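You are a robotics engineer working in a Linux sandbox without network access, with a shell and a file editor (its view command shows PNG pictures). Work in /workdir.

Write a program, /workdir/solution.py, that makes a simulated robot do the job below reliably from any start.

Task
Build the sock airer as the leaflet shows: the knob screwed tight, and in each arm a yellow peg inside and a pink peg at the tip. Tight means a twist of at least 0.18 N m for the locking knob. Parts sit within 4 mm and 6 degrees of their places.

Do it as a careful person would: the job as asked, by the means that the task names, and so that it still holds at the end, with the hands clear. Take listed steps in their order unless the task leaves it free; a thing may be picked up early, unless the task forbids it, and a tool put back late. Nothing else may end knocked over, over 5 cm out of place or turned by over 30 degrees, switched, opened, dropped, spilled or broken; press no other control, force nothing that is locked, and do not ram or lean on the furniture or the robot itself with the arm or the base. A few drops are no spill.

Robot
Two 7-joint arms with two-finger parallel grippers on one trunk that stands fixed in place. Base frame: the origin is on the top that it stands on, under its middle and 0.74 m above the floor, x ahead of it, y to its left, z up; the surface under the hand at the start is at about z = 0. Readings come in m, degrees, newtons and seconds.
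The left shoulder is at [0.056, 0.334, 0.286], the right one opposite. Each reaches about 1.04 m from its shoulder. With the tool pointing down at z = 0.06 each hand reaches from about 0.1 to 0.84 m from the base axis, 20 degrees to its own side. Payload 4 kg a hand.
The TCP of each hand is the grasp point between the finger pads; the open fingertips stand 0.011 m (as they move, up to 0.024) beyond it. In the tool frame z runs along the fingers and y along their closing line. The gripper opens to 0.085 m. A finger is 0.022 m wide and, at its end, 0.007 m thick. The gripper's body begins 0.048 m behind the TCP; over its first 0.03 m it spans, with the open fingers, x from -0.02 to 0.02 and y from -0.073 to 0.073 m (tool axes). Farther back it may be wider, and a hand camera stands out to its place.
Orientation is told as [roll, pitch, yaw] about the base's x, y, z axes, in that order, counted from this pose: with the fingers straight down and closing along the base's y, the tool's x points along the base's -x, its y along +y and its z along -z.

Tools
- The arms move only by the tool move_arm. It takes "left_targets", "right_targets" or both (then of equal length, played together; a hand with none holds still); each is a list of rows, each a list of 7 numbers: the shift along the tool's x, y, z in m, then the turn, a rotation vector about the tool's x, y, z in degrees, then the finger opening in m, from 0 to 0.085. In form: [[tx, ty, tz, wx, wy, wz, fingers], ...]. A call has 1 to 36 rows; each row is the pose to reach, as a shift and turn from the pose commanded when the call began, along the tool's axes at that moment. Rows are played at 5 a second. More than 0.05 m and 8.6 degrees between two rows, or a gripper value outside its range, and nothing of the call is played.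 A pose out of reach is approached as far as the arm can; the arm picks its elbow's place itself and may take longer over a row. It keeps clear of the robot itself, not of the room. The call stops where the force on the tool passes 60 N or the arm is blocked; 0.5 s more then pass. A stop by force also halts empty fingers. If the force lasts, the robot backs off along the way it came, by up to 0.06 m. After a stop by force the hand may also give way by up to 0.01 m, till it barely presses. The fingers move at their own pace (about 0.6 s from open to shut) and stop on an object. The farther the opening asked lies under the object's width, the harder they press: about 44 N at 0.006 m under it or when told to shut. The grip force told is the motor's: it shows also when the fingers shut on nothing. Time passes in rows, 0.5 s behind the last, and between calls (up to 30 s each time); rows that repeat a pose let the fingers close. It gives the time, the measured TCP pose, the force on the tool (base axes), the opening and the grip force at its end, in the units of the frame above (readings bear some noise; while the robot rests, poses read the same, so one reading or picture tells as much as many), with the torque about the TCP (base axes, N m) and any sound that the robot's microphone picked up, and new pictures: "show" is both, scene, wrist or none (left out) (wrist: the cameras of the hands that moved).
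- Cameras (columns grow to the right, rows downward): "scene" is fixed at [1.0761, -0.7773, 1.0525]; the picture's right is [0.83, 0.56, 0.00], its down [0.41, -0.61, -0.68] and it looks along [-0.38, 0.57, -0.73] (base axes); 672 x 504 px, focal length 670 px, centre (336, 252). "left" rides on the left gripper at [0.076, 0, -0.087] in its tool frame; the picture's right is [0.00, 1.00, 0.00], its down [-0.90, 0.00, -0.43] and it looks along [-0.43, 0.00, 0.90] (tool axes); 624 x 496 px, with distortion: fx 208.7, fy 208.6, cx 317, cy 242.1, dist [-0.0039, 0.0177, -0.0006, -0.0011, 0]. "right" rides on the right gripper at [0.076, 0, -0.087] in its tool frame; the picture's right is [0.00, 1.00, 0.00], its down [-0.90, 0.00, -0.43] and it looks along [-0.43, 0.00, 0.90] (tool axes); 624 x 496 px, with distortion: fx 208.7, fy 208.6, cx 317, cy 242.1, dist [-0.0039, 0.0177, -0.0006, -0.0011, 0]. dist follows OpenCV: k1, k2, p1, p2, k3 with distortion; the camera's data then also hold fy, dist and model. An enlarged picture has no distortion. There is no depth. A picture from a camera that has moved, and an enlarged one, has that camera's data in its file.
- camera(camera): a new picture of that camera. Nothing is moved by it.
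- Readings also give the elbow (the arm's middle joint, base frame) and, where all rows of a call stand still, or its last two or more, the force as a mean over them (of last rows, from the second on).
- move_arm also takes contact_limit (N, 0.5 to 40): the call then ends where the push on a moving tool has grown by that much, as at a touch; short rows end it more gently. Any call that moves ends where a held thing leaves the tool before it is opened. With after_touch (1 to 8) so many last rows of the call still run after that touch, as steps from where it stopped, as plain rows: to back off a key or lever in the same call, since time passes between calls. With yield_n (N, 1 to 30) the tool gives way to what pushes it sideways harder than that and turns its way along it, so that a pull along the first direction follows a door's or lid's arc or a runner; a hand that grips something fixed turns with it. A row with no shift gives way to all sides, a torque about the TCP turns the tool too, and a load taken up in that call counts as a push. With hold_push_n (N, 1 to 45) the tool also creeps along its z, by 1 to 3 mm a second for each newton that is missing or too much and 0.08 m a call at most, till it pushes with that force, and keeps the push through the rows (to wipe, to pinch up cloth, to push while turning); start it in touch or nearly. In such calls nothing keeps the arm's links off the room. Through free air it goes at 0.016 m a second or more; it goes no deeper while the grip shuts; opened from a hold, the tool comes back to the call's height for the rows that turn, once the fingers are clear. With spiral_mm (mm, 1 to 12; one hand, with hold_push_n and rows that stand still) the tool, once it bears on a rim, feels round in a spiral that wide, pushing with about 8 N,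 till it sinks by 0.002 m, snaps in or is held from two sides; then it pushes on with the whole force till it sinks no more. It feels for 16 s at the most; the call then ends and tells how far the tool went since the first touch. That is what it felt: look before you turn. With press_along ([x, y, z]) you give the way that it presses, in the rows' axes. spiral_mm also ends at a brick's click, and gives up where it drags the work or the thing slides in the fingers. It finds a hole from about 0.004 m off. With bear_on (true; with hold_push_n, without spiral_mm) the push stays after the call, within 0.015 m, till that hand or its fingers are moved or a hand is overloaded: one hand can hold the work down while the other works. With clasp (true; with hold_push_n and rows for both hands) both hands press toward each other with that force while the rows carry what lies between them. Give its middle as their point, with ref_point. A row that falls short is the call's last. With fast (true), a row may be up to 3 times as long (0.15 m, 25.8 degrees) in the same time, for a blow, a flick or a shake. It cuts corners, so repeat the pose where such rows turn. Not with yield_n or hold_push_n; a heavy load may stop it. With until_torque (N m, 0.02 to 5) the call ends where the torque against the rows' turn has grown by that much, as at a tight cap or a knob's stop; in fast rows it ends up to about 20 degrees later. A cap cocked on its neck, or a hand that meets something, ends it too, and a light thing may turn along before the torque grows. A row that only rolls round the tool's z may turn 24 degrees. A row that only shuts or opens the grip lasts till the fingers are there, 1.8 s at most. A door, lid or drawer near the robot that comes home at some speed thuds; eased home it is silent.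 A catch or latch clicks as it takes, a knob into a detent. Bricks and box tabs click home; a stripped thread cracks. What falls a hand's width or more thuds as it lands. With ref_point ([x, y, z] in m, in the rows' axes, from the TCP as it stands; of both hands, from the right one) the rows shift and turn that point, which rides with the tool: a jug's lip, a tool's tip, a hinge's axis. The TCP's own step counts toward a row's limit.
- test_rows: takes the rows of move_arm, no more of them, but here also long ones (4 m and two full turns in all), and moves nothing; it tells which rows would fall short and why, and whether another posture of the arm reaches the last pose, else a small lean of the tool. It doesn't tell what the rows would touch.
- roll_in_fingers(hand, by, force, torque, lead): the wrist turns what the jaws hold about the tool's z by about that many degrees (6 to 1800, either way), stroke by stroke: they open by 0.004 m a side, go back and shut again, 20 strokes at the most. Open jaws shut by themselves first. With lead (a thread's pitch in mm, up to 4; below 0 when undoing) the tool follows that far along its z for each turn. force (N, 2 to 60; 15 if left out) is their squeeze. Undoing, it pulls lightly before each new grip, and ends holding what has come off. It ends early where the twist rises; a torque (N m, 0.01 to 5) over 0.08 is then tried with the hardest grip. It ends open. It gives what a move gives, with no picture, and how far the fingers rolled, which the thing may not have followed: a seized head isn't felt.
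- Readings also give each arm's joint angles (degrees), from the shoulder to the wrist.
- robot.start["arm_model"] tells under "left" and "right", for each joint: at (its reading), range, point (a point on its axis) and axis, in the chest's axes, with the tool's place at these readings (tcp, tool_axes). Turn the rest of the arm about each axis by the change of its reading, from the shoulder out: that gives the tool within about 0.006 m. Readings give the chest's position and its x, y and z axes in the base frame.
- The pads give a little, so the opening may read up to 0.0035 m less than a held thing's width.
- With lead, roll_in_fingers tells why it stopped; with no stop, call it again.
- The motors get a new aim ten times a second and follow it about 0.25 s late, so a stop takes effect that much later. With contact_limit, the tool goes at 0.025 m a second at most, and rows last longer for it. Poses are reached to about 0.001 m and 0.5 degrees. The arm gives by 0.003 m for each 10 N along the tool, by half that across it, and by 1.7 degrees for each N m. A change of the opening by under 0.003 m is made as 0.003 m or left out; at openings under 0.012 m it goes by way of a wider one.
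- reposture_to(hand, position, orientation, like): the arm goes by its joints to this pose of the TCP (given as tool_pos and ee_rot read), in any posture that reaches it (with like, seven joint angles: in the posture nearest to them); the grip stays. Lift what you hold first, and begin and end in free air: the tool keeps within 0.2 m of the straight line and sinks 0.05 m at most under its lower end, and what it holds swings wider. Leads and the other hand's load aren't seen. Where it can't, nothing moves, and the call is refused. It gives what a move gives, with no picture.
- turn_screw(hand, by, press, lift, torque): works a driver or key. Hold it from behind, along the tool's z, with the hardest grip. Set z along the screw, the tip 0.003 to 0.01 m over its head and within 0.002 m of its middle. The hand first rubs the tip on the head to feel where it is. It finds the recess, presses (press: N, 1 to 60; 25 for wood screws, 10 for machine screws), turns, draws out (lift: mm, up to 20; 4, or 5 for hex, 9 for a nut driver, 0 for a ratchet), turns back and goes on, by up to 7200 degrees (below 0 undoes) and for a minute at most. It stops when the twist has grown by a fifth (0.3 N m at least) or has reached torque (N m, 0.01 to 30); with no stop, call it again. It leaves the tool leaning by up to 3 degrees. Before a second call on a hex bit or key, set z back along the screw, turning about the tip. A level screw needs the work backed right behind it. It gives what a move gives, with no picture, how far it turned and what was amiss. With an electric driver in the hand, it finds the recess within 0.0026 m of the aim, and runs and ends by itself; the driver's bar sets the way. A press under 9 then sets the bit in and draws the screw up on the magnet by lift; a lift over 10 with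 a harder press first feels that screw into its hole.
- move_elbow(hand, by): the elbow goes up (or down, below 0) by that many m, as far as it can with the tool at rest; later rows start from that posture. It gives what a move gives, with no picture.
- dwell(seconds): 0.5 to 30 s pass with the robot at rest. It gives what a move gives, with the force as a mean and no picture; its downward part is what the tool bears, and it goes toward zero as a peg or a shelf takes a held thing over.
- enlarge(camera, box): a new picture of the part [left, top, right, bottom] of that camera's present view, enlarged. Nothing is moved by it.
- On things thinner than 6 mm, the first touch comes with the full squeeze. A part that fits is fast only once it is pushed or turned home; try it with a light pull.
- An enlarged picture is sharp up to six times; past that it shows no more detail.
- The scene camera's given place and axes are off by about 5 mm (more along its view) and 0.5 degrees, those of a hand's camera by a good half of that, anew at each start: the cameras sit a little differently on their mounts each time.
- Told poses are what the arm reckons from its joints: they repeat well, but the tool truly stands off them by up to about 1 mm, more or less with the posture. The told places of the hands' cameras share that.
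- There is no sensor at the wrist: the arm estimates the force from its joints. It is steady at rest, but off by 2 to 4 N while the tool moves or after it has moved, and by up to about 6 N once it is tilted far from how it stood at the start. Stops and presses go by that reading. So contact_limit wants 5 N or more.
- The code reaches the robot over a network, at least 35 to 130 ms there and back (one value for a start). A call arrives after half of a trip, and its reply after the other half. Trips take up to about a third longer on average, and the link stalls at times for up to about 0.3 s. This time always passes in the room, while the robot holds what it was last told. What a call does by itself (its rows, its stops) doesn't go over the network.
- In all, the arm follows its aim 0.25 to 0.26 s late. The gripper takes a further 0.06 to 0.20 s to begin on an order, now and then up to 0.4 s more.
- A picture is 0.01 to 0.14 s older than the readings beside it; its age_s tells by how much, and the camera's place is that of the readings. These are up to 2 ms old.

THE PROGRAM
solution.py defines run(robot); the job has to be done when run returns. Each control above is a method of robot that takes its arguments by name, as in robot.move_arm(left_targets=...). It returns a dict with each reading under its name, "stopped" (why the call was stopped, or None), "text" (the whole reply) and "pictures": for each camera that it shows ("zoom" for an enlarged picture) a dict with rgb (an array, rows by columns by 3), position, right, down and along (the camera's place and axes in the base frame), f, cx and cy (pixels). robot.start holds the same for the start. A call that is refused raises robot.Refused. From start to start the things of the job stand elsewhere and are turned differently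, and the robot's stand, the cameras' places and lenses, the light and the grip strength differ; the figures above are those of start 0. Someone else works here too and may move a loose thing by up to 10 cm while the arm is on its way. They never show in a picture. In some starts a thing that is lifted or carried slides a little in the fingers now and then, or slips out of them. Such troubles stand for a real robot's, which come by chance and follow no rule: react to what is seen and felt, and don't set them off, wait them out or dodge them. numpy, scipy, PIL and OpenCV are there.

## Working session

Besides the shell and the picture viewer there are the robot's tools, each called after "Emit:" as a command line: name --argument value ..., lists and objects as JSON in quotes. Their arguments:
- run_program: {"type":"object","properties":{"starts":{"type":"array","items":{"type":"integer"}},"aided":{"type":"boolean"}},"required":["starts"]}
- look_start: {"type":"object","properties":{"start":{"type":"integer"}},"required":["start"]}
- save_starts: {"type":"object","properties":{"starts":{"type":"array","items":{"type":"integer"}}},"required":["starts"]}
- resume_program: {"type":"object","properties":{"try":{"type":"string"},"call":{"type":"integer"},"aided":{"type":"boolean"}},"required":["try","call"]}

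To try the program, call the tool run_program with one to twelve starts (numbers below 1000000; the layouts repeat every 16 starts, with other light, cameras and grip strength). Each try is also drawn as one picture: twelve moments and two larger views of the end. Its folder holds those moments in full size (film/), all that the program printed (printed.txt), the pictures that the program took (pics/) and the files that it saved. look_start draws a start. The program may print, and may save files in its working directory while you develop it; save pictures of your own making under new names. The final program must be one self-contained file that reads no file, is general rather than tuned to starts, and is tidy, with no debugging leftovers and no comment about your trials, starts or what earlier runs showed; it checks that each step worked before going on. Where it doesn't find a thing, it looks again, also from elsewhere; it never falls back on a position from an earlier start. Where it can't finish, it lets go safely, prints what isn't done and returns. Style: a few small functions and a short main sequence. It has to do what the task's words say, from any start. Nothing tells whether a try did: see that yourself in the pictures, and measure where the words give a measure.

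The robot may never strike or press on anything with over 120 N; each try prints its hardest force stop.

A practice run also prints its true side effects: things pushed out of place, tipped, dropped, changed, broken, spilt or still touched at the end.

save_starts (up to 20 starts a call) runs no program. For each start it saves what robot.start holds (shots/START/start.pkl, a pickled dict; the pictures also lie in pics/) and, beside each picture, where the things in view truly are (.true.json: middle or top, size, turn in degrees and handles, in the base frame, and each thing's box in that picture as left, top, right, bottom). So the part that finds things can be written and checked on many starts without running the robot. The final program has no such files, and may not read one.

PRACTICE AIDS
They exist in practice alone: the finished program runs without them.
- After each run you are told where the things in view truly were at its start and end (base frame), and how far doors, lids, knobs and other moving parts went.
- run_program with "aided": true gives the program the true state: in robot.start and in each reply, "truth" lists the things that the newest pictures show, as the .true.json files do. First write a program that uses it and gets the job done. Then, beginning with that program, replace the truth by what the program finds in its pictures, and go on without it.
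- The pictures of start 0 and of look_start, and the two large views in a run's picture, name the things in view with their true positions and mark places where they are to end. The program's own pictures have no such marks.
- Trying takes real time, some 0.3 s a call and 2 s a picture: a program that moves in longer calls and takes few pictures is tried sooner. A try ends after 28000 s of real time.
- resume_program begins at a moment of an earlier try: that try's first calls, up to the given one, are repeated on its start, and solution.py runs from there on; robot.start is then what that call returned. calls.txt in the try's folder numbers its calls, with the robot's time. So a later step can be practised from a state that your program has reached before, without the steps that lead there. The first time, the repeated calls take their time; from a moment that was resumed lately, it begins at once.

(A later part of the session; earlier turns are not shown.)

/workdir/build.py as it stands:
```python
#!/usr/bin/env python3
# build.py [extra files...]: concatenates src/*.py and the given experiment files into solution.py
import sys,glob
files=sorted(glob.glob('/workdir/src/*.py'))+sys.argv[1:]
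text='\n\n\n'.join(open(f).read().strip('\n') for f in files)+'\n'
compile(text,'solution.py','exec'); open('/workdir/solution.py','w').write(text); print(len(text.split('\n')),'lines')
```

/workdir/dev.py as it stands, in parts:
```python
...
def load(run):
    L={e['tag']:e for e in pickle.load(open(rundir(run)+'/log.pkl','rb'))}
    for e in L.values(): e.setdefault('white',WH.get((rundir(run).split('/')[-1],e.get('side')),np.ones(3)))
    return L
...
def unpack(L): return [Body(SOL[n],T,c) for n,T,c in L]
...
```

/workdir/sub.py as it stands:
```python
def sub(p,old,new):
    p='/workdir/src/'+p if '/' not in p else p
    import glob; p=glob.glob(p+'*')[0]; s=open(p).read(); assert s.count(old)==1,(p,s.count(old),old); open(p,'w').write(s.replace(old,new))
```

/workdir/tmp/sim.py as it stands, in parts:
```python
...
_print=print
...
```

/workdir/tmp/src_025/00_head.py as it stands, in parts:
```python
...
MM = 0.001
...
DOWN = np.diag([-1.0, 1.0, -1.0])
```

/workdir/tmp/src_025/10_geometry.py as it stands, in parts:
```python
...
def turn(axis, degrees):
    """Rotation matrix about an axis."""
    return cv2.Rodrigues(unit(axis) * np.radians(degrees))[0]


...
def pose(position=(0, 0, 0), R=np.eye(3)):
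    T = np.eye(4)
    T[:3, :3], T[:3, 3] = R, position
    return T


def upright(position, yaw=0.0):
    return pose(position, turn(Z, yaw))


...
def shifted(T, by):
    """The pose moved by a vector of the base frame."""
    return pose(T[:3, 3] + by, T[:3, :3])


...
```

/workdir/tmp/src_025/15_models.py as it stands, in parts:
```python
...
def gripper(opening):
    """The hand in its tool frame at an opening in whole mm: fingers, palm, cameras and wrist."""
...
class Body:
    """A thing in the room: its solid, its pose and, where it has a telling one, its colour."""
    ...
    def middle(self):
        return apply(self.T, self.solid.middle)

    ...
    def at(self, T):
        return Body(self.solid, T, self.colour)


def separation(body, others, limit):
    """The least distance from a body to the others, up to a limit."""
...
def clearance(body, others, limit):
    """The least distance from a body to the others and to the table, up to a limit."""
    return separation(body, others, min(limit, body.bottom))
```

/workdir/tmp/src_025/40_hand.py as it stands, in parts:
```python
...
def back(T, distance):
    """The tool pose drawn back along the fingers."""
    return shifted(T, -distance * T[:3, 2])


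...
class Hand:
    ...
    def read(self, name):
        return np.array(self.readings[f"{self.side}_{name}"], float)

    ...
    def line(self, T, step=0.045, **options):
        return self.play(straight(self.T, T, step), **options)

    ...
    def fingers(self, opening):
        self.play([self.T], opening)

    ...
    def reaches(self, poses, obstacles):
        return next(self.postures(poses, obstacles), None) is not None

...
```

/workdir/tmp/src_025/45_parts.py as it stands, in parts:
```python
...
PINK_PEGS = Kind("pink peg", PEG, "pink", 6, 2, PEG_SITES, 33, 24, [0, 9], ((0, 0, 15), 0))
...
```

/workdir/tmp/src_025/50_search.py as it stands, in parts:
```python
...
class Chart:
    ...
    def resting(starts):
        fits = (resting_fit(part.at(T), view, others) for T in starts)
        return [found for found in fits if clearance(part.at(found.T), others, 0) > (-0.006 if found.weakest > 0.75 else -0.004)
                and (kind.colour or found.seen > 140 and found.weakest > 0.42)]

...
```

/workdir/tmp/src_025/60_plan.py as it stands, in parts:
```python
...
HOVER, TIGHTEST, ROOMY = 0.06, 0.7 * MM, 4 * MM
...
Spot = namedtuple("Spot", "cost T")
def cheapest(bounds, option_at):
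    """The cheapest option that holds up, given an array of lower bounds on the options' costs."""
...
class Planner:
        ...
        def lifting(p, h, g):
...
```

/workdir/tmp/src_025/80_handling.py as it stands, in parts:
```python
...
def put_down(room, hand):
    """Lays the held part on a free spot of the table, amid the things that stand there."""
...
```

View /workdir/tmp/a.png

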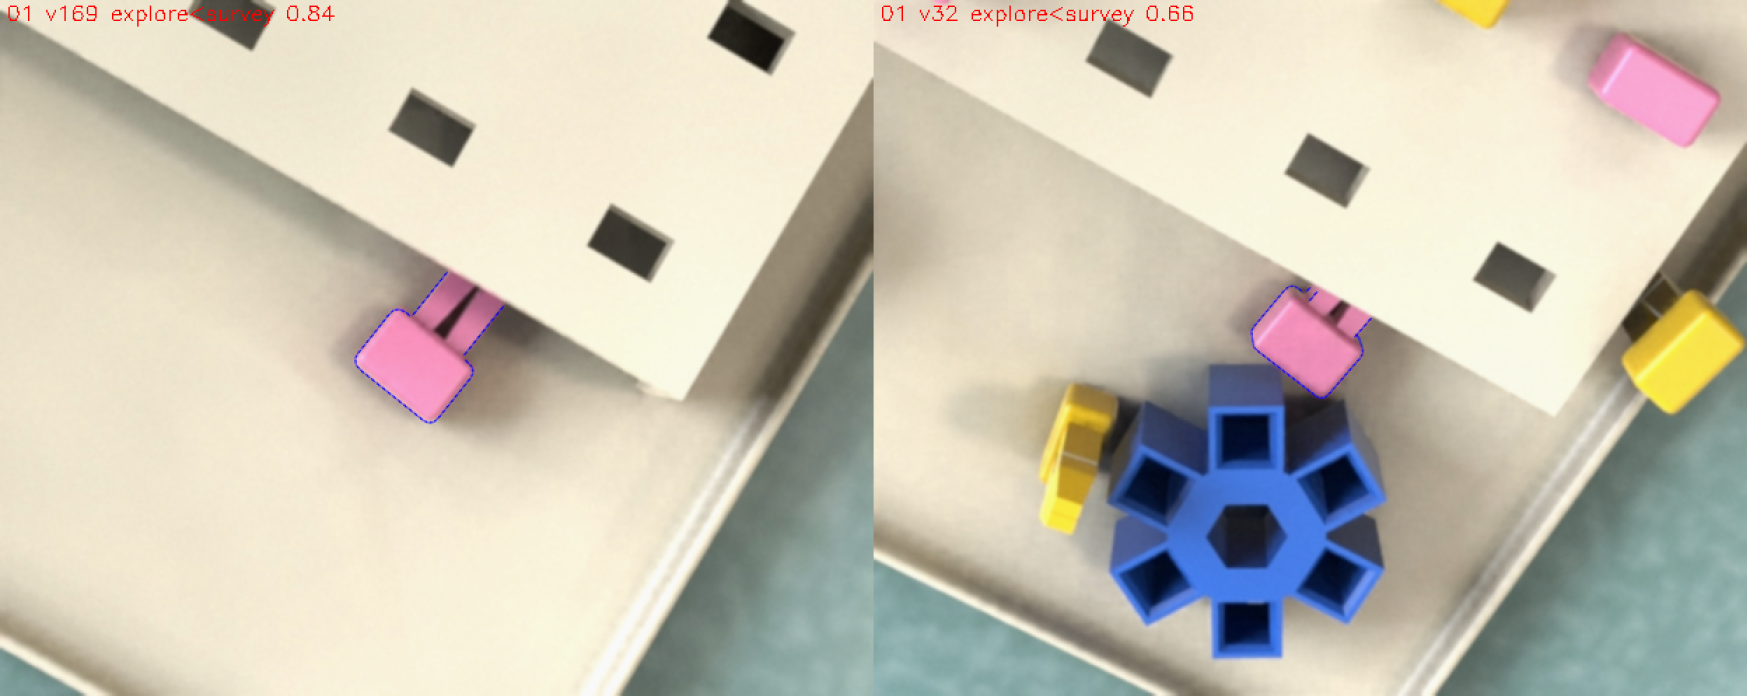

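```bash
cd /workdir && cat src/70_room.py
```

```text
# ---------------------------------------------------------------- what stands where

CROOKED = 2.5
TRAYS = {"arm tray": [ARMS], "peg tray": [HUBS, KNOBS, YELLOW_PEGS, PINK_PEGS]}


def credible(body, found):
    return found.score > (0.42 if body.solid is PEG else 0.55) and found.seen > 35


class Room:
    """The hands, and the things on the table as they were last seen."""

    def __init__(self, robot):
        readings = dict(robot.start)
        self.hands = left, right = Hand(robot, readings, "left"), Hand(robot, readings, "right")
        left.other, right.other, self.busy = right, left, left
        self.fixtures, self.loose, self.seats = {}, [], []
        self.leads, self.failed_grips, self.surveys, self.stale = [], [], 0, True

    @property
    def stand(self):
        return self.fixtures["stand"]

    @property
    def things(self):
        return [*self.fixtures.values(), *self.loose, *self.seated(*KINDS)]

    def besides(self, *bodies):
        return [thing for thing in self.things if thing not in bodies]

    def obstacles(self, hand, part):
        """What a hand has to keep clear of while it handles a part."""
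        return [*self.besides(part), *hand.other.parked_bodies, hand.column]

    def lying(self, kind):
        return [part for part in self.loose if part.kind is kind]

    def seated(self, *kinds):
        return [seat.part for seat in self.seats if seat.kind in kinds and seat.part]

    @contextlib.contextmanager
    def trying(self, grip):
        """Notes a grip as failed if the steps toward it run into trouble."""
        try:
            yield
        except Trouble:
            self.failed_grips.append(grip)
            raise

    def doubted(self, part):
        return sum(np.linalg.norm(T[:3, 3] - part.middle) < 0.03 for T in self.failed_grips) > 1

    def unseen(self, kind):
        """How many parts of a kind are neither on the airer nor known to lie somewhere."""
        return kind.count - len(self.seated(kind)) - sum(not self.doubted(part) for part in self.lying(kind))

    def unfinished(self, kind):
        return kind.count - sum(seat.home for seat in self.seats if seat.kind is kind)

    def free_seats(self, kind):
        return [seat for seat in self.seats if seat.kind is kind and not seat.part]

    def add_seats(self, kind):
        """Notes the seats that the parts fitted so far offer to a kind."""
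        if kind is HUBS or kind is KNOBS:
            self.seats.append(Seat(kind, self.stand, (0, 0, COLLAR_TOP + (HUB_HEIGHT + BAR_HEIGHT) * (kind is KNOBS))))
        elif kind is ARMS:
            self.seats += [Seat(kind, *self.seated(HUBS), (SOCKET_RADIUS, 0, HUB_HEIGHT), 60 * k) for k in range(6)]
        else:
            hole = INNER_HOLE if kind is YELLOW_PEGS else OUTER_HOLE
            self.seats += [Seat(kind, arm, (hole, 0, BAR_HEIGHT)) for arm in self.seated(ARMS)]

    def move(self, body, T):
        """Gives a body of the airer a new place and heading; what sits on it goes along."""
        T = levelled(T, body.T[2, 3])
        for seat in self.seats:
            if seat.holder is body and seat.part:
                self.move(seat.part, T @ inverse(body.T) @ seat.part.T)
        body.T = T

    def go(self, hand, T, opening=None, onward=()):
        """Takes one hand to a pose, with the other out of its way."""
        hand.other.park(self.things)
        self.busy = hand
        hand.travel(T, self.things, opening, onward)

    def view_from(self, point, distance, choice=0, **options):
        """Brings a camera near a point, from another side for each choice, and gives its hand."""
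        def handiness(hand):
            return bool(hand.held), abs(np.linalg.norm(hand.kinematics.shoulder - point) - 0.5)

        for hand in sorted(self.hands, key=handiness):
            vantages = list(itertools.islice(hand.vantages(point, distance, self.things, **options), 3 * choice + 1))
            if vantages:
                self.go(hand, vantages[-1], OPEN)
                return hand
        raise Trouble("no camera gets there")


def find_fixtures(room):
    """Looks over the whole table with both hands for the leaflet, the stand and the trays."""
    views, found = [], {}
    for stops in (((0, 0), (35, 0), (35, 25)), ((-30, 0), (15, 25), (55, 0))):
        for hand, stop in itertools.product(room.hands, stops):
            room.go(hand, hand.lookout(*stop))
            views.append(hand.look())
        chart, found = Chart(views, (), 0.008, (0.45, 0), (0.48, 0.76), 0.004, 3), {}
        for name, fixture in FIXTURES.items():
            best = find_fixture(fixture, chart, views, [*found.values(), *room.seated(*KINDS)])
            if best.score > 0.35:
                found[name] = Body(fixture.solid, levelled(best.T, 0))
        if len(found) == len(FIXTURES):
            break
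    moved = {name: body for name, body in found.items()
             if name not in room.fixtures or gap(body.T, room.fixtures[name].T)[0] > 0.008}
    if "stand" in moved and "stand" in room.fixtures:
        follow_stand(room, moved.pop("stand").T[:3, 3])
    room.fixtures.update(moved)
    if "stand" not in room.fixtures:
        raise Trouble("the stand is not to be seen")


def follow_stand(room, position):
    """Moves the airer to where its stand is now seen, and measures how it has turned."""
    def evidence(yaw):
        motion = room.stand.T @ upright((0, 0, 0), yaw) @ inverse(room.stand.T)
        return sum(found.evidence for part in room.seated(HUBS, ARMS) for found in slide(part.at(motion @ part.T), view, (), 2.5))

    room.move(room.stand, pose(position, room.stand.T[:3, :3]))
    top = apply(room.stand.T, Z * 0.13)
    view = room.view_from(top, 0.26).look(top, 0.14)
    room.move(room.stand, refit(room.stand, view, room.seated(*KINDS), standing(5, 0.1), 8).T)
    room.move(room.stand, room.stand.T @ upright((0, 0, 0), max(sorted(range(-30, 30), key=abs), key=evidence)))


def measure_hexagon(room, views):
    """Turns the bare stand as its hexagon shows in the views."""
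    T = room.stand.T
    starts = [T @ upright((0, 0, 0), yaw) for yaw in range(-30, 30, 10)]
    found = best_fit(Body(HEXAGON, T), starts, views, [Body(STUD, T), *room.loose], standing(1, 10), 1.0)
    if found.score > 0.5:
        room.move(room.stand, upright(T[:3, 3], yaw_of(found.T)))


def white_of(stand, views):
    """The colour that the stand's white foot has in the views, of brightness one."""
    points = apply(stand.T, lathe((35, 14), (50, 13), (65, 11)) * MM)
    colours = np.vstack([sample(view.image, view.project(points)[None])[0][
        view.shows(view.project(points)) & ~hidden(points, view.eye, view.hands, 0.005)] for view in views])
    colours = colours[(colours.max(axis=1) < 245) & (np.ptp(colours, axis=1) < 0.25 * colours.max(axis=1))]
    return np.median(colours / colours.mean(axis=1, keepdims=True), axis=0) if len(colours) > 10 else np.ones(3)


def calibrate_camera(room, hand):
    """Measures the stand from three sides, and with it how the hand's camera sits and how it tints."""
    point, views, sides = apply(room.stand.T, Z * 0.125), [], []
    for apart in (0, 100, 100, 50, 50):
        vantages = (T for T in hand.vantages(point, 0.2, room.things) if all(gap(T, B)[1] > apart for B in sides))
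        if len(sides) < 3 and (T := next(vantages, None)) is not None:
            room.go(hand, T)
            sides.append(T)
            views.append(hand.look(point, 0.06))
    if not views:
        raise Trouble("no camera gets to the stand")
    mount, T = calibrate(room.stand, views, spring((10, 10, 0.2), 0.05))
    if fit(room.stand.at(T), views, (), standing(0.1, 0.1), 0.4).score < 0.55:
        raise Trouble("the stand is not where it was")
    room.move(room.stand, T)
    hand.mount, hand.white, hand.calibrated = mount, white_of(room.stand, views), True
    measure_hexagon(room, views)


def explore(room, point, kinds, choice):
    """Looks at the table round a point and notes the parts of these kinds that are not yet known."""
    hand = room.view_from(point, 0.36, choice)
    wide = hand.look()
    for tray in (room.fixtures[name] for name in TRAYS if name in room.fixtures):
        if np.linalg.norm(tray.middle - point) < 0.15:
            found = refit(tray, hand.look(tray.middle, 0.16), room.besides(tray), standing(5, 2), 8)
            tray.T = levelled(found.T, 0) if found.score > 0.35 else tray.T
    for kind in kinds:
        known = [body for body in room.things if body.solid is LEAFLET or getattr(body, "kind", None) is kind]
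        for rough in sightings(kind, wide, known, point) if room.unseen(kind) > 0 else ():
            if room.unseen(kind) > 0:
                found = identify(kind, hand.look(rough[:3, 3], kind.solid.radius + 0.018), rough, room.things)
                part = Part(kind, found.T)
                if credible(part, found) and (kind.colour or found.score > 0.62):
                    room.loose.append(part)


def get_bearings(room):
    """Finds the fixtures, and at first also how the cameras sit."""
    room.stale = True
    find_fixtures(room)
    for hand in room.hands[::-1]:
        if not hand.calibrated:
            calibrate_camera(room, hand)


def survey(room, kind):
    """Finds the loose parts anew: in the trays, where they were last seen and, till one of a kind is found, all over."""
    leads, room.leads = room.leads + [(part.middle, part.kind) for part in room.loose], []
    room.loose, choice, room.surveys, room.stale = [], room.surveys % 3, room.surveys + 1, False
    grid = np.array([(x, y, 0) for x in (0.22, 0.45, 0.68) for y in (-0.5, -0.25, 0, 0.25, 0.5)])
    last = next((point for point, other in leads if other is kind), room.stand.middle)
    grid = sorted([last * [1, 1, 0], *grid], key=lambda point: np.linalg.norm(point - last))
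    places = [(room.fixtures[name].middle, kinds, False) for name, kinds in TRAYS.items() if name in room.fixtures]
    places += [(point * [1, 1, 0], [other], False) for point, other in leads] + [(point, [kind], True) for point in grid]
    visited = []
    for point, kinds, afield in places:
        kinds = [other for other in kinds if room.unseen(other) > 0
                 and not any(other in seen and np.linalg.norm(point - there) < 0.1 for there, seen in visited)]
        if kinds and not (afield and room.unseen(kind) < room.unfinished(kind)):
            visited.append((point, kinds))
            with contextlib.suppress(Trouble):
                explore(room, point, kinds, choice)


def measure_loose(room, hand, part):
    """Looks at a lying part from close by, unless the airer hides it from there."""
    view, others = hand.look(part.middle, part.solid.radius + 0.018), room.besides(part)
    if fit(part, [view], others, spring(0.1, 0.1), 0.2).seen < 45:
        return
    found = identify(part.kind, view, upright(part.middle, yaw_of(part.T)), others, part.T)
    if not credible(part, found):
        raise Trouble(f"the {part.kind.name} is not where it was")
    part.T = found.T


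def held_fit(part, tool, opening, view, others):
    """Fits a part in the fingers: as it was held or, where that fails to explain the view, slid and swung between the pads."""
    R, pads = tool[:3, :3], apply(tool, Z * (fingertip(opening) - 6) * MM)
    found = refit(part, view, others, spring((2, 1.5, 2), (1.5, 3, 1.5), R), 4)
    if found.score > (0.55 if part.colour else 0.7) and found.covered > 0.9:
        return found
    poses = [swung(part.T, pads, R[:, 1], way * angle) for way in (1, -1) for angle in range(6, 97, 6)]
    poses += [swung(part.T, part.middle, part.T[:3, 0], angle) for angle in (-28, 28) if part.kind is ARMS]
    moved = refit(part, view, others, spring((3, 1.5, 3), 3, R), 10, poses)
    return moved if moved.evidence > found.evidence + 4 else found


def measure_held(room, hand, looking=None):
    """Looks how the part sits in a hand's fingers, with that hand's camera or another's; tells whether it is seen there."""
    part = hand.held
    view = (looking or hand).look(part.middle, part.solid.radius + 0.015)
    found = held_fit(part, hand.T, hand.opening, view, room.besides(part))
    if part.kind is ARMS:
        flipped = fit(part.at(found.T @ OTHER_FACE), [view], room.besides(part), spring(2, 2), 1.0)
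        found = flipped if flipped.evidence * flipped.score > found.evidence * found.score + 7 else found
    seen = found.score > (0.45 if part.colour else 0.55) and found.covered > 0.8
    if seen:
        part.T = found.T
        hand.take(part)
    return seen


def swivels(body):
    """Other poses that an arm can take in its socket."""
    return [body.T @ upright((0, 0, 0), angle) for angle in (-7.5, -5, -2.5, 2.5, 5, 7.5) if body.solid is ARM]


def measure_seat(room, hand, seat):
    """Looks at the body that offers a seat, or at the stand for a hidden hub; tells whether it is about where it should be."""
    on_stand = seat.holder is room.stand
    view = hand.look(seat.T[:3, 3] + Z * seat.kind.entry * on_stand, 0.035 if on_stand else 0.05)
    for body in [seat.holder] + [room.stand] * (seat.kind is ARMS):
        stiffness = spring((2, 2, 0.7), (0.5, 0.5, 0.1 if body is room.stand else 2))
        found = refit(body, view, room.besides(body), stiffness, 6, swivels(body))
        if credible(body, found):
            point = apply(inverse(body.T), seat.T[:3, 3])
            T = upright(apply(found.T, point), yaw_of(found.T)) @ pose(-point)
            room.move(room.stand, shifted(room.stand.T, T[:3, 3] - body.T[:3, 3]))
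            room.move(body, T)
            if seat.kind is HUBS and not seat.part:
                measure_hexagon(room, [view])
            return True
    return False


def seated_fit(part, home, view, others):
    """Fits a part that stands in its seat, at home or higher."""
    fits = []
    for height in np.arange(0, part.kind.entry, 0.008):
        start = shifted(home, Z * height)
        fits.append(refit(part.at(start), view, others, spring(4, (1.5, 2, 4), home[:3, :3]), 8, swivels(part.at(start))))
        if fits[-1].score > 0.75 and fits[-1].covered > 0.95:
            break
    return max(fits, key=lambda found: found.evidence)


def inspect(room, seat, hand=None):
    """Looks how a part sits in its seat, if need be from other sides, and notes whether it is home."""
    part, seat.home = seat.part, False
    for choice in range(3):
        hand = hand if hand and not choice else room.view_from(seat.T[:3, 3], 0.2, choice, pitches=(-25, -40))
        if choice:
            measure_seat(room, hand, seat)
        home = seat.T @ seat.offset(part.T).spin
        found = seated_fit(part, home, hand.look(part.middle, part.solid.radius + 0.015), room.besides(part))
        offset = seat.offset(found.T)
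        if credible(part, found) and found.covered > 0.85 and offset.aside < 0.01 and offset.above > -0.005:
            seat.home = offset.above < seat.slack and offset.angle < 10
            part.T = levelled(found.T, home[2, 3]) if seat.home else found.T
            return hand
    room.leads.append((part.middle, part.kind))
    seat.part, seat.drives = None, 0
    raise Trouble(f"the {part.kind.name} is not in its seat")


def review(room):
    """Looks down on the airer, notes how its arms stand and inspects every part that is not plainly there."""
    top = apply(room.stand.T, Z * 0.14)
    view, doubtful = room.view_from(top, 0.25).look(top, 0.135), []
    for seat in room.seats:
        if seat.part and seat.kind is not HUBS:
            found = refit(seat.part, view, room.besides(seat.part), spring((3, 3, 1), (1, 3, 3)), 6, swivels(seat.part))
            if not credible(seat.part, found):
                doubtful.append(seat)
            elif seat.kind is ARMS:
                room.move(seat.part, found.T)
            else:
                seat.part.T = levelled(found.T, seat.part.T[2, 3])
    for seat in doubtful:
        inspect(room, seat)


def crooked_arms(room):
    """The arms' seats in which the arm has swung from the way that the others show, each with the pose that it should have."""
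    seats = [seat for seat in room.seats if seat.kind is ARMS]
    angles = np.array([yaw_of(inverse(seat.T) @ seat.part.T) for seat in seats])
    return [(seat, seat.part.T @ upright((0, 0, 0), -angle))
            for seat, angle in zip(seats, angles - np.median(angles)) if abs(angle) > CROOKED]
```

```bash
cd /workdir && cat src/40_hand.py
```

```text
# ---------------------------------------------------------------- hands

OPEN, LOW = 85, 0.22
CAMERA = pose((0.076, 0, -0.087), np.c_[Y, unit([-0.903, 0, -0.43]), unit([-0.43, 0, 0.903])])


class Trouble(Exception):
    """A step did not go as planned."""


class Slipped(Trouble):
    """The fingers have shut on nothing where they held a part."""


def back(T, distance):
    """The tool pose drawn back along the fingers."""
    return shifted(T, -distance * T[:3, 2])


def straight(A, B, step=0.045):
    """Rows on the straight way from pose A to pose B, without A."""
    length, angle = gap(A, B)
    count = max(1, int(np.ceil(max(length / step, angle / 8.2))))
    return [nudged(A, difference(B, A) * k / count) for k in range(1, count + 1)]


def through(poses):
    """Rows on straight ways from the first pose through the others."""
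    return [T for A, B in zip(poses, poses[1:]) if not np.allclose(A, B) for T in straight(A, B)]


def swings(A, B):
    """Two ways from pose A to pose B that turn about the vertical, one each way round."""
    D = B[:3, :3] @ A[:3, :3].T
    yaw = np.degrees(np.arctan2(D[1, 0] - D[0, 1], D[0, 0] + D[1, 1]))
    rest = difference(pose(B[:3, 3], turn(Z, -yaw) @ B[:3, :3]), A)
    for angle in np.radians([yaw, yaw - np.copysign(360, yaw)]):
        count = 1 + int(max(np.linalg.norm(rest[:3]) / 0.04, np.hypot(angle, np.linalg.norm(rest[3:])) / 0.135))
        yield [nudged(nudged(A, rest * s), np.r_[0, 0, 0, 0, 0, angle * s]) for s in np.linspace(0, 1, count + 1)]


class Hand:
    """One arm with its gripper and its camera. Openings are in mm."""

    def __init__(self, robot, readings, side):
        self.robot, self.readings, self.side = robot, readings, side
        self.kinematics, self.lens = Kinematics(robot.start, side), robot.start["pictures"][side]
        self.column = Body(COLUMN, pose(self.kinematics.shoulder * [1, 1, 0]))
        self.mount, self.white, self.calibrated = np.eye(4), np.ones(3), False
        self.asked, self.held, self.hold, self.other, self.descent = OPEN, None, None, None, []

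    def call(self, control, **arguments):
        reply = getattr(self.robot, control)(**arguments)
        self.readings.update(reply)
        if self.held:
            self.held.T = self.T @ self.hold
        return reply

    def read(self, name):
        return np.array(self.readings[f"{self.side}_{name}"], float)

    @property
    def T(self):
        return pose(self.read("tool_pos"), Rotation.from_euler("xyz", self.read("ee_rot"), True).as_matrix() @ DOWN)

    @property
    def opening(self):
        return int(np.clip(round(float(self.read("opening")) / MM), 0, OPEN))

    @property
    def posture(self):
        return self.read("joint angles")

    @property
    def force(self):
        return self.read("wrist_force")

    def limbs(self, q):
        """The forearm and the upper arm in a posture."""
        joints = self.kinematics.forward(q[None])[1][0]
        shoulder, elbow, wrist = self.kinematics.shoulder, joints[3], joints[5]
        return [Body(FOREARM, pointing(elbow, wrist - elbow)), Body(UPPER_ARM, pointing(shoulder, elbow - shoulder))]

    @property
    def bodies(self):
        return [Body(gripper(self.opening), self.T), *self.limbs(self.posture), self.column]

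    def lookout(self, inward=-30, pitch=0):
        """A high pose ahead of the shoulder, turned toward the other hand by so many degrees."""
        ahead = turn(Z, inward if self.side == "right" else -inward)
        return pose(self.column.T[:3, 3] + ahead @ [0.42 + pitch / 500, 0, 0.36], ahead @ turn(Z, 180) @ DOWN @ turn(Y, pitch))

    @cached_property
    def parked_posture(self):
        return next(self.postures([self.lookout()], ()))

    @cached_property
    def parked_bodies(self):
        return [Body(gripper(OPEN), self.lookout()), *self.limbs(self.parked_posture), self.column]

    def take(self, part):
        """From now on the part rides with the tool, where it is now."""
        self.held, self.hold = part, inverse(self.T) @ part.T

    def play(self, poses, opening=None, **options):
        """Moves through the poses; gives the reason if the robot stopped on the way."""
        self.asked = self.asked if opening is None else min(opening, OPEN)
        for first in range(0, len(poses), 36):
            rows = [[*map(float, np.r_[D[:3, 3], np.degrees(rotvec(D[:3, :3]))]), self.asked * MM]
                    for D in inverse(self.T) @ np.array(poses[first:first + 36])]
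            stopped = self.call("move_arm", **{f"{self.side}_targets": rows}, **options)["stopped"]
            if self.held and self.opening < 4:
                raise Slipped("the part slipped out of the fingers")
            if stopped:
                return stopped
        return None

    def line(self, T, step=0.045, **options):
        return self.play(straight(self.T, T, step), **options)

    def trim(self, T):
        """Goes to a pose nearby and takes out the small error that a move leaves."""
        for _ in range(3):
            length, angle = gap(T, self.T)
            if length < 0.35 * MM and angle < 0.3:
                break
            self.line(T)

    def fingers(self, opening):
        self.play([self.T], opening)

    def limb_room(self, q, obstacles, limit):
        return min(clearance(limb, [body for body in obstacles if body is not self.column], limit) for limb in self.limbs(q))

    def tool_room(self, T, obstacles, limit):
        """How far the gripper and what it holds keep from the obstacles at a pose."""
        moving = [Body(gripper(max(self.opening, self.asked)), T)] + ([self.held.at(T @ self.hold)] if self.held else [])
        return min(clearance(body, [*obstacles, self.column], limit) for body in moving)

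    def postures(self, poses, obstacles):
        """Postures that reach the first pose and go on to the others with the limbs clear, the easiest first."""
        swivels = np.array([0.0, -20, 20, -40, 40, -65, 65])
        goals = np.repeat(np.array(poses)[:, None], len(swivels), axis=1)
        chain = [self.kinematics.solve(goals[0], swivels)]
        for T in goals[1:]:
            chain.append(self.kinematics.settle(chain[-1], T, 4))
        margin = np.min([self.kinematics.margin(q, T) for q, T in zip(chain, goals)], axis=0)
        for i in np.argsort(np.abs(swivels) / 4 - np.minimum(margin, 20))[:4]:
            if margin[i] > 5 and all(self.limb_room(q[i], obstacles, 0.02) > 0.015 for q in chain):
                yield chain[0][i]

    def reaches(self, poses, obstacles):
        return next(self.postures(poses, obstacles), None) is not None

    def routes(self, start, goal):
        """Rows from pose to pose, over the things on the table or else direct, with the wrist kept in reach."""
        ends = self.kinematics.stretch(np.array([start, goal]))
        for lead, height in itertools.product((0, 0.1), (0.23, 0.32, 0.42, 0.0)):
            first, last = (back(T, lead * (T[2, 3] < LOW - 0.02)) for T in (start, goal))
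            for swing in swings(*(shifted(T, Z * max(0, height - T[2, 3])) for T in (first, last))):
                way = [start]
                for T in (first, *self.kinematics.within(np.array(swing), min(0.3, *ends), max(0.69, *ends)), last):
                    if min(np.dot(gap(T, end), (1, MM)) for end in (way[-1], goal)) > 0.002:
                        way.append(T)
                yield through([*way, goal]) or [goal]

    def passable(self, start, posture, rows, obstacles, onward=()):
        """Whether on these rows from a pose and posture the joints stay in range and nothing is touched."""
        poses, postures = rows + through([rows[-1], *onward]), [posture]
        for T in poses:
            postures.append(self.kinematics.settle(postures[-1][None], T[None], 2)[0])
        margins = self.kinematics.margin(np.array(postures), np.array([start, *poses]))
        if margins[1:].min() < min(3, margins[0] - 1) or np.abs(np.diff(postures, axis=0)).max() > 30:
            return False
        here, there = (self.tool_room(T, obstacles, 0.012) - 0.002 for T in (start, rows[-1]))
        limbs_need = self.limb_room(posture, obstacles, 0.004) - 0.002
        return (all(self.tool_room(T, obstacles, 0.012) > min(here, max(there, 0)) for T in rows)
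                and all(self.limb_room(q, obstacles, 0.004) > limbs_need for q in postures[1:]))

    def route(self, start, posture, goal, obstacles, onward=()):
        return next((rows for rows in self.routes(start, goal) if self.passable(start, posture, rows, obstacles, onward)), None)

    def travel(self, goal, things, opening=None, onward=()):
        """Goes to a pose in free air, in a posture from which the onward poses can be reached."""
        obstacles = [thing for thing in things if thing is not self.held] + self.other.bodies
        self.asked = self.asked if opening is None or self.held else min(opening, OPEN)
        rows = self.route(self.T, self.posture, goal, obstacles, onward) or self.change_posture(goal, obstacles, onward)
        for T in rows or ():
            self.descent = [T] if T[2, 3] > LOW else [*self.descent, T]
        if not rows or self.play(rows) or gap(self.T, goal)[0] > 0.005:
            raise Trouble(f"the {self.side} hand found no way to its goal")

    def high(self, T, far=0.66):
        """The pose raised well over the table, with the wrist at most so far from the shoulder."""
        return self.kinematics.within(shifted(T, Z * max(0, 0.36 - T[2, 3]))[None], 0.33, far)[0]

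    def rise(self, obstacles):
        """Goes high over the table, if need be after a step aside, or else gently back the way that it came down."""
        asides = [self.T] + [shifted(self.T, turn(Z, way) @ (0.08, 0, 0)) for way in range(0, 360, 45)]
        ways = (straight(self.T, T, 0.02) + rows for T in asides for rows in self.routes(T, self.high(T)))
        if rows := next((rows for rows in ways if self.passable(self.T, self.posture, rows, obstacles)), None):
            self.play(rows)
        elif self.T[2, 3] < LOW:
            self.play(through([self.T, *self.descent[::-1]]), contact_limit=8)

    def change_posture(self, goal, obstacles, onward):
        """Goes by the joints, high over the table, to a posture from which a route leads to the goal, and gives that."""
        self.rise(obstacles)
        for above in (self.high(goal, far) for far in (0.66, 0.55, 0.45)):
            for q in self.postures([above], obstacles) if self.tool_room(above, obstacles, 0.02) > 0.015 else ():
                if (rows := self.route(above, q, goal, obstacles, onward)) and self.repose(above, q, obstacles):
                    return through([self.T, above]) + rows
        return None

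    def repose(self, T, q, obstacles):
        """Goes by the joints to a pose and posture, in one leg or three, if that way is clear; tells whether it did."""
        postures = np.linspace(self.posture, q, 13)[1:]
        way = list(zip([*self.kinematics.forward(postures[:-1])[0], T], postures))
        if all(self.tool_room(P, obstacles, 0.02) > 0.015 and self.limb_room(like, obstacles, MM) > 0 for P, like in way):
            for legs in (way[-1:], way[3::4]):
                with contextlib.suppress(self.robot.Refused):
                    for P, like in legs:
                        self.call("reposture_to", hand=self.side, position=P[:3, 3].tolist(), like=like.tolist(),
                                  orientation=Rotation.from_matrix(P[:3, :3] @ DOWN).as_euler("xyz", True).tolist())
                    return True
        return False

    def park(self, things):
        """Goes out of the other hand's way, with the elbow too."""
        if gap(self.T, self.lookout())[0] > 0.01:
            self.travel(self.lookout(), things)
            if gap(self.bodies[1].T, self.parked_bodies[1].T)[0] > 0.02:
                self.repose(self.lookout(), self.parked_posture, [thing for thing in things if thing is not self.held])

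    def look(self, point=None, radius=1.0):
        """A picture of the surroundings of a point, or of all that the camera sees."""
        x, y, depth = Z if point is None else apply(inverse(self.T @ CAMERA @ self.mount), point)
        size, scale = np.array(self.lens["rgb"].shape[1::-1]), self.lens["f"] / max(depth, 0.02)
        half = size / size[1] * np.clip(np.inf if point is None else radius * scale, size[1] / 12, size[1] / 2)
        centre = np.clip([x * scale + self.lens["cx"], y * scale + self.lens["cy"]], half, size - half)
        reply = self.call("enlarge", camera=self.side, box=[int(v) for v in np.r_[centre - half, centre + half]])
        return View(reply["pictures"]["zoom"], self.mount, self.white, self.bodies[:1] + self.other.bodies)

    def vantages(self, point, distance, things, pitches=(0, -25, 20, -45)):
        """Tool poses from which the camera sees a point clear of the fingers, the handiest first."""
        poses = []
        for yaw, pitch in itertools.product(range(0, 360, 30), pitches):
            R = turn(Z, yaw) @ DOWN @ turn(Y, pitch)
            poses.append(pose(point - R @ (distance * unit([-0.2, 0, 1]) + CAMERA[:3, 3]), R))
        poses = np.array(poses)
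        cost = self.kinematics.strain(poses) + [gap(T, self.T)[1] / 60 for T in poses]
        obstacles = [thing for thing in things if thing not in (self.held, self.other.held)] + self.other.parked_bodies
        for i in np.argsort(cost)[:np.isfinite(cost).sum()]:
            if self.tool_room(poses[i], obstacles, 0.02) > 0.015 and self.reaches([poses[i]], obstacles):
                yield poses[i]
```

```bash
cd /workdir && cat > tmp/e.py <<'E'
from sub import sub
sub('60','Pickup = namedtuple("Pickup", "cost part hand grasp opening away")','Pickup = namedtuple("Pickup", "cost part hand grasp opening away onward")')
sub('60','''        """The best grip on any of the parts; stay is a hand that hovers over one and should go on from there."""''','''        """The best grip on any of the parts or, if none leads onward to a seat, one that at least gets a part out.

        Stay is a hand that hovers over one and should go on from there.
        """''')
sub('60','part, hand, grasp, fingers.opening, away)','part, hand, grasp, fingers.opening, away, False)')
sub('60','''            return onward and lifting(p, h, g)._replace(cost=lifting(p, h, g).cost + onward.cost)
''','''            return onward and lifting(p, h, g)._replace(cost=lifting(p, h, g).cost + onward.cost, onward=True)
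''')
sub('60','+ onward.cost + 4)','+ onward.cost + 4, onward=True)')
sub('60','''default=None)
        return best''','''default=None)
        return best or cheapest(reaching, lifting)''')
sub('80','''    """Lifts the part of a kind that is best to get, after a close look at it."""''','''    """Lifts the part of a kind that is best to get, after a close look; one that needs a better grip goes onto the table."""''')
sub('80','''    hand.line(away)

''','''    hand.line(away)
    if not plan.onward:
        put_down(room, hand)

''')
sub('80','''    def option_at(i):
        above = shifted(poses[i], Z * 0.02)
        space = min(clearance(body, others, 0.018) for body in (part.at(above @ hand.hold), Body(gripper(opening), above)))
        if space > 0.005 and hand.reaches([back(poses[i], HOVER), poses[i]], others):
            return Spot(strains[i] + (0.018 - space) / MM, poses[i])
        return None
''','''    def resting(lean):
        T = pose(R=DOWN @ turn(Y, lean))
        return shifted(T, -Z * min(part.at(T @ hand.hold).bottom, Body(gripper(hand.opening), T).bottom))

    def option_at(i):
        space = min(separation(body, others, 0.035) for body in (part.at(poses[i] @ hand.hold), Body(gripper(opening), poses[i])))
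        if space > 0.005 and hand.reaches([back(poses[i], HOVER), poses[i]], others):
            return Spot(strains[i] + 400 * (0.035 - space), poses[i])
        return None
''')
sub('80','''    z = -min(part.at(pose(R=DOWN) @ hand.hold).bottom, Body(gripper(hand.opening), pose(R=DOWN)).bottom)
    poses = np.array([pose((x, y, z), turn(Z, yaw) @ DOWN) for x''','''    flattest = min(map(resting, (0, -15, 15, -30, 30)), key=lambda T: part.at(T @ hand.hold).middle[2])
    poses = np.array([upright((x, y, 0), yaw) @ flattest for x''')
E
python3 tmp/e.py && cat tmp/sim.py | head -120
```

```text
# offline kinematic simulation with perfect perception:  sim.py drops seed scenes...
exec(open('/workdir/dev.py').read())
import traceback,os
VERB=os.environ.get('V')
class Refused(Exception): pass
class Fake:
    Refused=Refused
    def __init__(s,start):
        s.start=start; s.K={d:Kinematics(start,d) for d in('left','right')}; s.q={d:np.array(start[d+'_joint angles'],float) for d in s.K}
        s.op={d:0.085 for d in s.K}; s.width={d:0 for d in s.K}; s.time=0; s.hits={}; s.room=None; s.slip=None; s.reposes=0
    def T(s,d): return s.K[d].forward(s.q[d][None])[0][0]
    def reply(s,stopped=None):
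        r=dict(stopped=stopped)
        for d in s.K:
            T=s.T(d); r.update({d+'_tool_pos':T[:3,3],d+'_ee_rot':Rotation.from_matrix(T[:3,:3]@DOWN).as_euler('xyz',True),d+'_joint angles':s.q[d],d+'_opening':s.op[d],d+'_wrist_force':np.zeros(3)})
        return r
    def audit(s,d):
        room=s.room; h=room.hands[d=='right']; T=s.T(d); f=sys._getframe(2); names=[]
        while f:
            if f.f_code.co_name not in('call','play','line','trim','travel','go','fingers','move_arm') : names.append(f.f_code.co_name)
            f=f.f_back
        obst=[b for b in room.things if b is not h.held and b is not h.other.held]+h.other.bodies
        mine=[Body(gripper(round(s.op[d]/MM)),T),*h.limbs(s.q[d])]+([h.held.at(T@h.hold)] if h.held and names[0] not in('push','enter','pick_up','try_seat') else [])
        for a in mine:
            if clearance(a,obst,0)<-0.0025:
                v,b=min(((separation(a,[b],0),nm(b)) for b in obst)); 
                if a.bottom<v: v,b=a.bottom,'table'
                k=f'{names[0]}<{names[1]}:{nm(a)}/{b}'; s.hits[k]=min(s.hits.get(k,0),round(v*1e3))
    def move_arm(s,left_targets=None,right_targets=None,**o):
        d='left' if left_targets else 'right'; rows=left_targets or right_targets; T0=last=s.T(d)
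        for n,row in enumerate(rows):
            T=T0@pose(row[:3],Rotation.from_rotvec(row[3:6],True).as_matrix()); a,b=gap(T,last); last=T
            if a>0.05 or b>8.6: raise Refused(f'row too long {a} {b}')
            q=s.K[d].settle(s.q[d][None],T[None],3)[0]; s.q[d]=np.clip(q,*s.K[d].limit.T)
            if row[6]>s.width[d]+1e-3: s.width[d]=0
            s.op[d]=max(row[6],s.width[d]); s.time+=0.2; s.audit(d)
        s.time+=0.5
        if gap(s.T(d),T)[0]>0.003: k='short:'+sys._getframe(3).f_code.co_name+'<'+sys._getframe(4).f_code.co_name; s.hits[k]=round(gap(s.T(d),T)[0]*1e3)
        if s.slip and s.room.hands[d=='right'].held and s.slip(s.room.hands[d=='right']): s.width[d]=s.op[d]=0; return s.reply('left the tool')
        return s.reply()
    def reposture_to(s,hand,position,like,orientation):
        q0=s.q[hand]; P=s.K[hand].forward(np.linspace(q0,like,12))[0][:,:3,3]; u=unit(P[-1]-P[0]); r=P-P[0]
        if P[:,2].min()<min(P[0,2],P[-1,2])-0.05 or np.linalg.norm(r-np.outer(np.clip(r@u,0,np.linalg.norm(r[-1])),u),axis=1).max()>0.2: raise Refused('sinks')
        s.reposes+=1; s.time+=np.abs(q0-like).max()/20
        for t in np.linspace(0,1,8): s.q[hand]=q0+(np.array(like)-q0)*t; s.audit(hand)
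        return s.reply()
class Blind(View):
    def __init__(s,T,hands,half): s.T=s.told=T; s.hands=hands; s.f=208.7*3; s.centre=np.array([317,242.])*3; s.size=np.array([624,496])*3; s.half=half
    def shows(s,uv,border=4): return np.all((uv>s.half[0])&(uv<s.half[1]),axis=-1)
def look(self,point=None,radius=1.0):
    x,y,depth=Z if point is None else apply(inverse(self.T@CAMERA),point); size=np.array([624,496]); scale=208.7/max(depth,.02)
    half=size/size[1]*np.clip(np.inf if point is None else radius*scale,size[1]/12,size[1]/2); c=np.clip([x*scale+317,y*scale+242],half,size-half)
    return Blind(self.T@CAMERA,self.bodies[:1]+self.other.bodies,(3*(c-half),3*(c+half)))
Hand.look=look
def fit(body,views,others=(),*a,**k):
    if sys._getframe(1).f_code.co_name=='measure_held': return Fit(body.T)
    v=views[0]; i,o=visible_edges(body,v,others); e=body.solid.edges; p=apply(body.T,e.points[i])
    L=np.linalg.norm(v.project(p+e.along[i]@body.T[:3,:3].T)-v.project(p),axis=1)/v.pixels_per_mm(body.middle)*np.where(o,1,.6)
    return Fit(body.T,0.8 if L.sum()>20 else 0,L.sum(),0.7,1)
def refit(body,view,others,*a,**k): return fit(body,[view],others)
def identify(kind,view,rough,others,likely=None): return fit(Part(kind,likely),[view],others)
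def seated_fit(part,home,view,others): return fit(part,[view],others)
def measure_hexagon(*a): pass
def get_bearings(room):
    room.stale=True
    for hand,stop in itertools.product(room.hands,((0,0),(35,0),(35,25))): room.go(hand,hand.lookout(*stop))
def explore(room,point,kinds,choice):
    hand=room.view_from(point,0.36,choice)
    for p in ALL:
        if p.kind in kinds and p not in room.things and np.linalg.norm(p.middle-point)<0.35 and fit(p,[hand.look(p.middle,p.solid.radius+0.018)],room.things).seen>(35 if p.colour else 140): room.loose.append(p); p.mishaps=0
_grip=grip
def grip(hand,T,width): hand.robot.width[hand.side]=0; hand.trim(back(T,0.025)); hand.line(T); hand.robot.width[hand.side]=width*MM; hand.fingers(0)
def push(hand,seat,distance,limit,rest,firm):
    if not hand.held: seat.part.T=shifted(seat.part.T,-Z*seat.offset(seat.part.T).above); distance-=0.001
    hand.line(shifted(hand.T,-Z*distance)); return distance
def screw(hand):
    hand.held=None; k=[p for p in ALL if p.kind is KNOBS][0]; k.T=shifted(k.T,-Z*0.0078); hand.line(shifted(hand.T,-Z*0.0078),opening=hand.opening+8); return True
_let_go=let_go
def let_go(hand,opening):
    p=hand.held; _let_go(hand,opening)
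    if p and sys._getframe(1).f_code.co_name=='put_down': drop(hand.robot.room,p,p.middle,0.005)
def attitudes(kind):
    r=RNG.random()
    if kind is ARMS: return [turn(X,90),turn(X,-90),turn(X,180),turn(Y,11),np.eye(3)][int(r*5)]
    if kind.solid is PEG: return [turn(X,86),turn(X,-86),turn(X,86),turn(Y,82),turn(Y,-82),turn(X,180)][int(r*6)]
    if kind is KNOBS: return [np.eye(3),turn(X,180),turn(X,180),turn(X,115)][int(r*4)]
    return [np.eye(3),turn(X,180),turn(Y,90),np.eye(3)][int(r*4)]
def drop(room,p,at,spread):
    others=[b for b in {*room.things,*ALL} if b is not p and b.middle[2]<0.1 or b.solid is LEAFLET]
    for n in range(200):
        T=pose(at*[1,1,0]+np.r_[RNG.normal(0,spread*(1+n/20),2),0.09],turn(Z,RNG.random()*360)@attitudes(p.kind))@pose(-p.solid.middle)
        if clearance(p.at(T),others,0.002)<0.001: continue
        while clearance(p.at(T),others,0.002)>0.0006: T=shifted(T,-Z*0.0005)
        b=p.at(T).bottom
        if b<0.006 or (p.kind is ARMS and n>0 and b<0.03) or (p.kind is not ARMS and 0.037<b<0.04) or (b<0.017 and np.linalg.norm(p.at(T).middle[:2]-room.stand.T[:2,3])<0.07): break
    p.T=T; say(f'drop {p.kind.name} {np.round(p.middle*1e3)} t{tilt_of(T):.0f}')
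_ts=take_stock
def take_stock(room):
    lost=[h.held for h in room.hands if h.held and h.opening<4]; _ts(room)
    for p in lost:
        if p in room.loose: room.loose.remove(p)
        drop(room,p,p.middle,0.03)
MSG=[]
def say(m):
    MSG.append(m)
    if VERB: _print(f'{ROB.time:.0f}',m,flush=True)
_print=print
def print(m):
    say(m.replace('Looking again: ','').replace('the ',''))
    if sum('drop' not in x and 'slipped' not in x for x in MSG)>5: raise KeyboardInterrupt
_travel=Hand.travel
def travel(h,goal,things,opening=None,onward=()):
    try: _travel(h,goal,things,opening,onward)
    except Slipped: raise
    except Trouble:
        MSG.append('(drop-in '+sys._getframe(2).f_code.co_name+')')
        if VERB: _print(sys._getframe(2).f_code.co_name); why_route(h,goal,[t for t in things if t is not h.held]+h.other.bodies,onward,_print)
        raise
Hand.travel=travel
_ss=sight_seat
```

```bash
cd /workdir && (time V=1 timeout 550 python3 tmp/sim.py 0 1 025_start101 2>&1 | tail -15) & (cd /workdir; timeout 550 python3 tmp/sim.py 0.1 7 39 2>&1 | tail -5); wait
```

```text
434 The airer is built.
025_start101 1 434s/36s reposes 7 The airer is built. {}
39 7 581s/87s reposes 14 drop arm [358.  45.  16.] t0 | drop arm [555.   1.  16.] t0 | drop yellow peg [329.  96.   9.] t82 | drop yellow peg [393.  85.  24.] t180 | The airer is built. {}
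real	0m36.897s
user	0m31.027s
sys	0m0.054s
```

```bash
cd /workdir && sed -n 120,200p tmp/sim.py
```

```text
_ss=sight_seat
def sight_seat(room,hand,plan,attempt):
    try: _ss(room,hand,plan,attempt)
    except Slipped: raise
    except Trouble:
        if VERB: _print('candidates',len(list(beside_seat(room,hand,plan.seat,plan.seat.T@plan.spin))),'hold',show6(difference(hand.hold,np.eye(4))),measure_held(room,hand),measure_seat(room,hand,plan.seat),hand.side,hand.T)
        raise
import warnings; warnings.simplefilter('ignore',UserWarning)
_init=Room.__init__
def init(self,robot): _init(self,robot); robot.room=self; self.fixtures=FIX
Room.__init__=init
def load_scene(s):
    if str(s).startswith('0'):
        d=rundir(s); L=load(s); e=next(e for e in L.values() if e['why'].startswith('measure_loose') and sum(n=='ARM' for n,_,_ in e['things'])); 
        e0=next(e for e in L.values() if e['why'].startswith('measure_loose'))
        bodies=unpack(e0['things']); bodies+=[b for b in unpack(e['things']) if b.solid is ARM and not any(c.solid is ARM for c in bodies)]
    else:
        d=rundir(f'012_start{s}'); sc=pickle.load(open(f'/workdir/tmp/scene{int(s)%16}.pkl','rb'))
        bodies=unpack(sc['fixed'])+[Part(KINDS[k],T) for k,T in sc['loose']]
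    fix={nm(b).lower().replace('_',' '):Body(b.solid,levelled(b.T,0)) for b in bodies if b.solid in(STAND,LEAFLET,PEG_TRAY,ARM_TRAY)}
    parts=[Part(k,b.T) for b in bodies for k in KINDS if k.solid is b.solid and k.colour==b.colour]
    return pickle.load(open(d+'/room.pkl','rb'))['start'],fix,parts
if __name__=='__main__':
  drops,seed=float(sys.argv[1]),int(sys.argv[2])
  for s in sys.argv[3:]:
    RNG=np.random.default_rng([seed,int(s[-2:])]); start,FIX,ALL=load_scene(s); MSG.clear(); t0=time.time()
    for p in ALL:
        if p.solid is PEG and tilt_of(p.T)>150 and clearance(p,list(FIX.values()),0)<-0.003: p.T=upright((*p.T[:2,3],0.038),yaw_of(FIX['peg tray'].T)+90); p.T[:2,3]=apply(FIX['peg tray'].T,(0.085,0.066,0))[:2]
    if seed:
        FIX['stand'].T=shifted(FIX['stand'].T,np.r_[RNG.uniform(-0.01,0.01,2),0])@upright((0,0,0),RNG.random()*60)
    ROB=Fake(start); w={HUBS:3,ARMS:1.5,KNOBS:2}
    ROB.slip=lambda h: h.T[2,3]>0.1 and np.linalg.norm(h.T[:2,3]-FIX['stand'].T[:2,3])>0.1 and gap(h.T,h.lookout())[0]>0.02 and RNG.random()<drops*w.get(h.held.kind,0.6)
    try: run(ROB)
    except KeyboardInterrupt: pass
    except Exception: MSG.append(traceback.format_exc()[-500:])
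    _print(s,seed,f'{ROB.time:.0f}s/{time.time()-t0:.0f}s reposes {ROB.reposes}',' | '.join(m for m in MSG if 'slipped' not in m),ROB.hits,flush=True)
```

```bash
cd /workdir && python3 - <<'E'
s=open('tmp/sim.py').read()
s=s.replace("    if seed:\n","""    if s=='025_start101':
        b=[b for b in unpack(load(s)['v170']['things']) if b.colour=='pink' and b.middle[2]<0.03][0]
        p=min((p for p in ALL if p.kind is PINK_PEGS),key=lambda p:np.linalg.norm(p.middle-b.middle)); _print(p.middle,b.middle); p.T=b.T
    if seed:
""")
open('tmp/sim.py','w').write(s)
E
time V=1 timeout 550 python3 tmp/sim.py 0 0 025_start101 2>&1 | tail -15
```

```text
[0.5  0.15 0.01] [0.5  0.15 0.01]
405 drop pink peg [575.  35.   5.] t86
443 The airer is built.
025_start101 0 443s/37s reposes 3 drop pink peg [575.  35.   5.] t86 | The airer is built. {}
real	0m38.105s
user	0m42.932s
sys	0m0.126s
```

```bash
cd /workdir && python3 build.py exp/dbg.py && python3 -c "import ast;ast.parse(open('solution.py').read())"
```

```text
2261 lines
```

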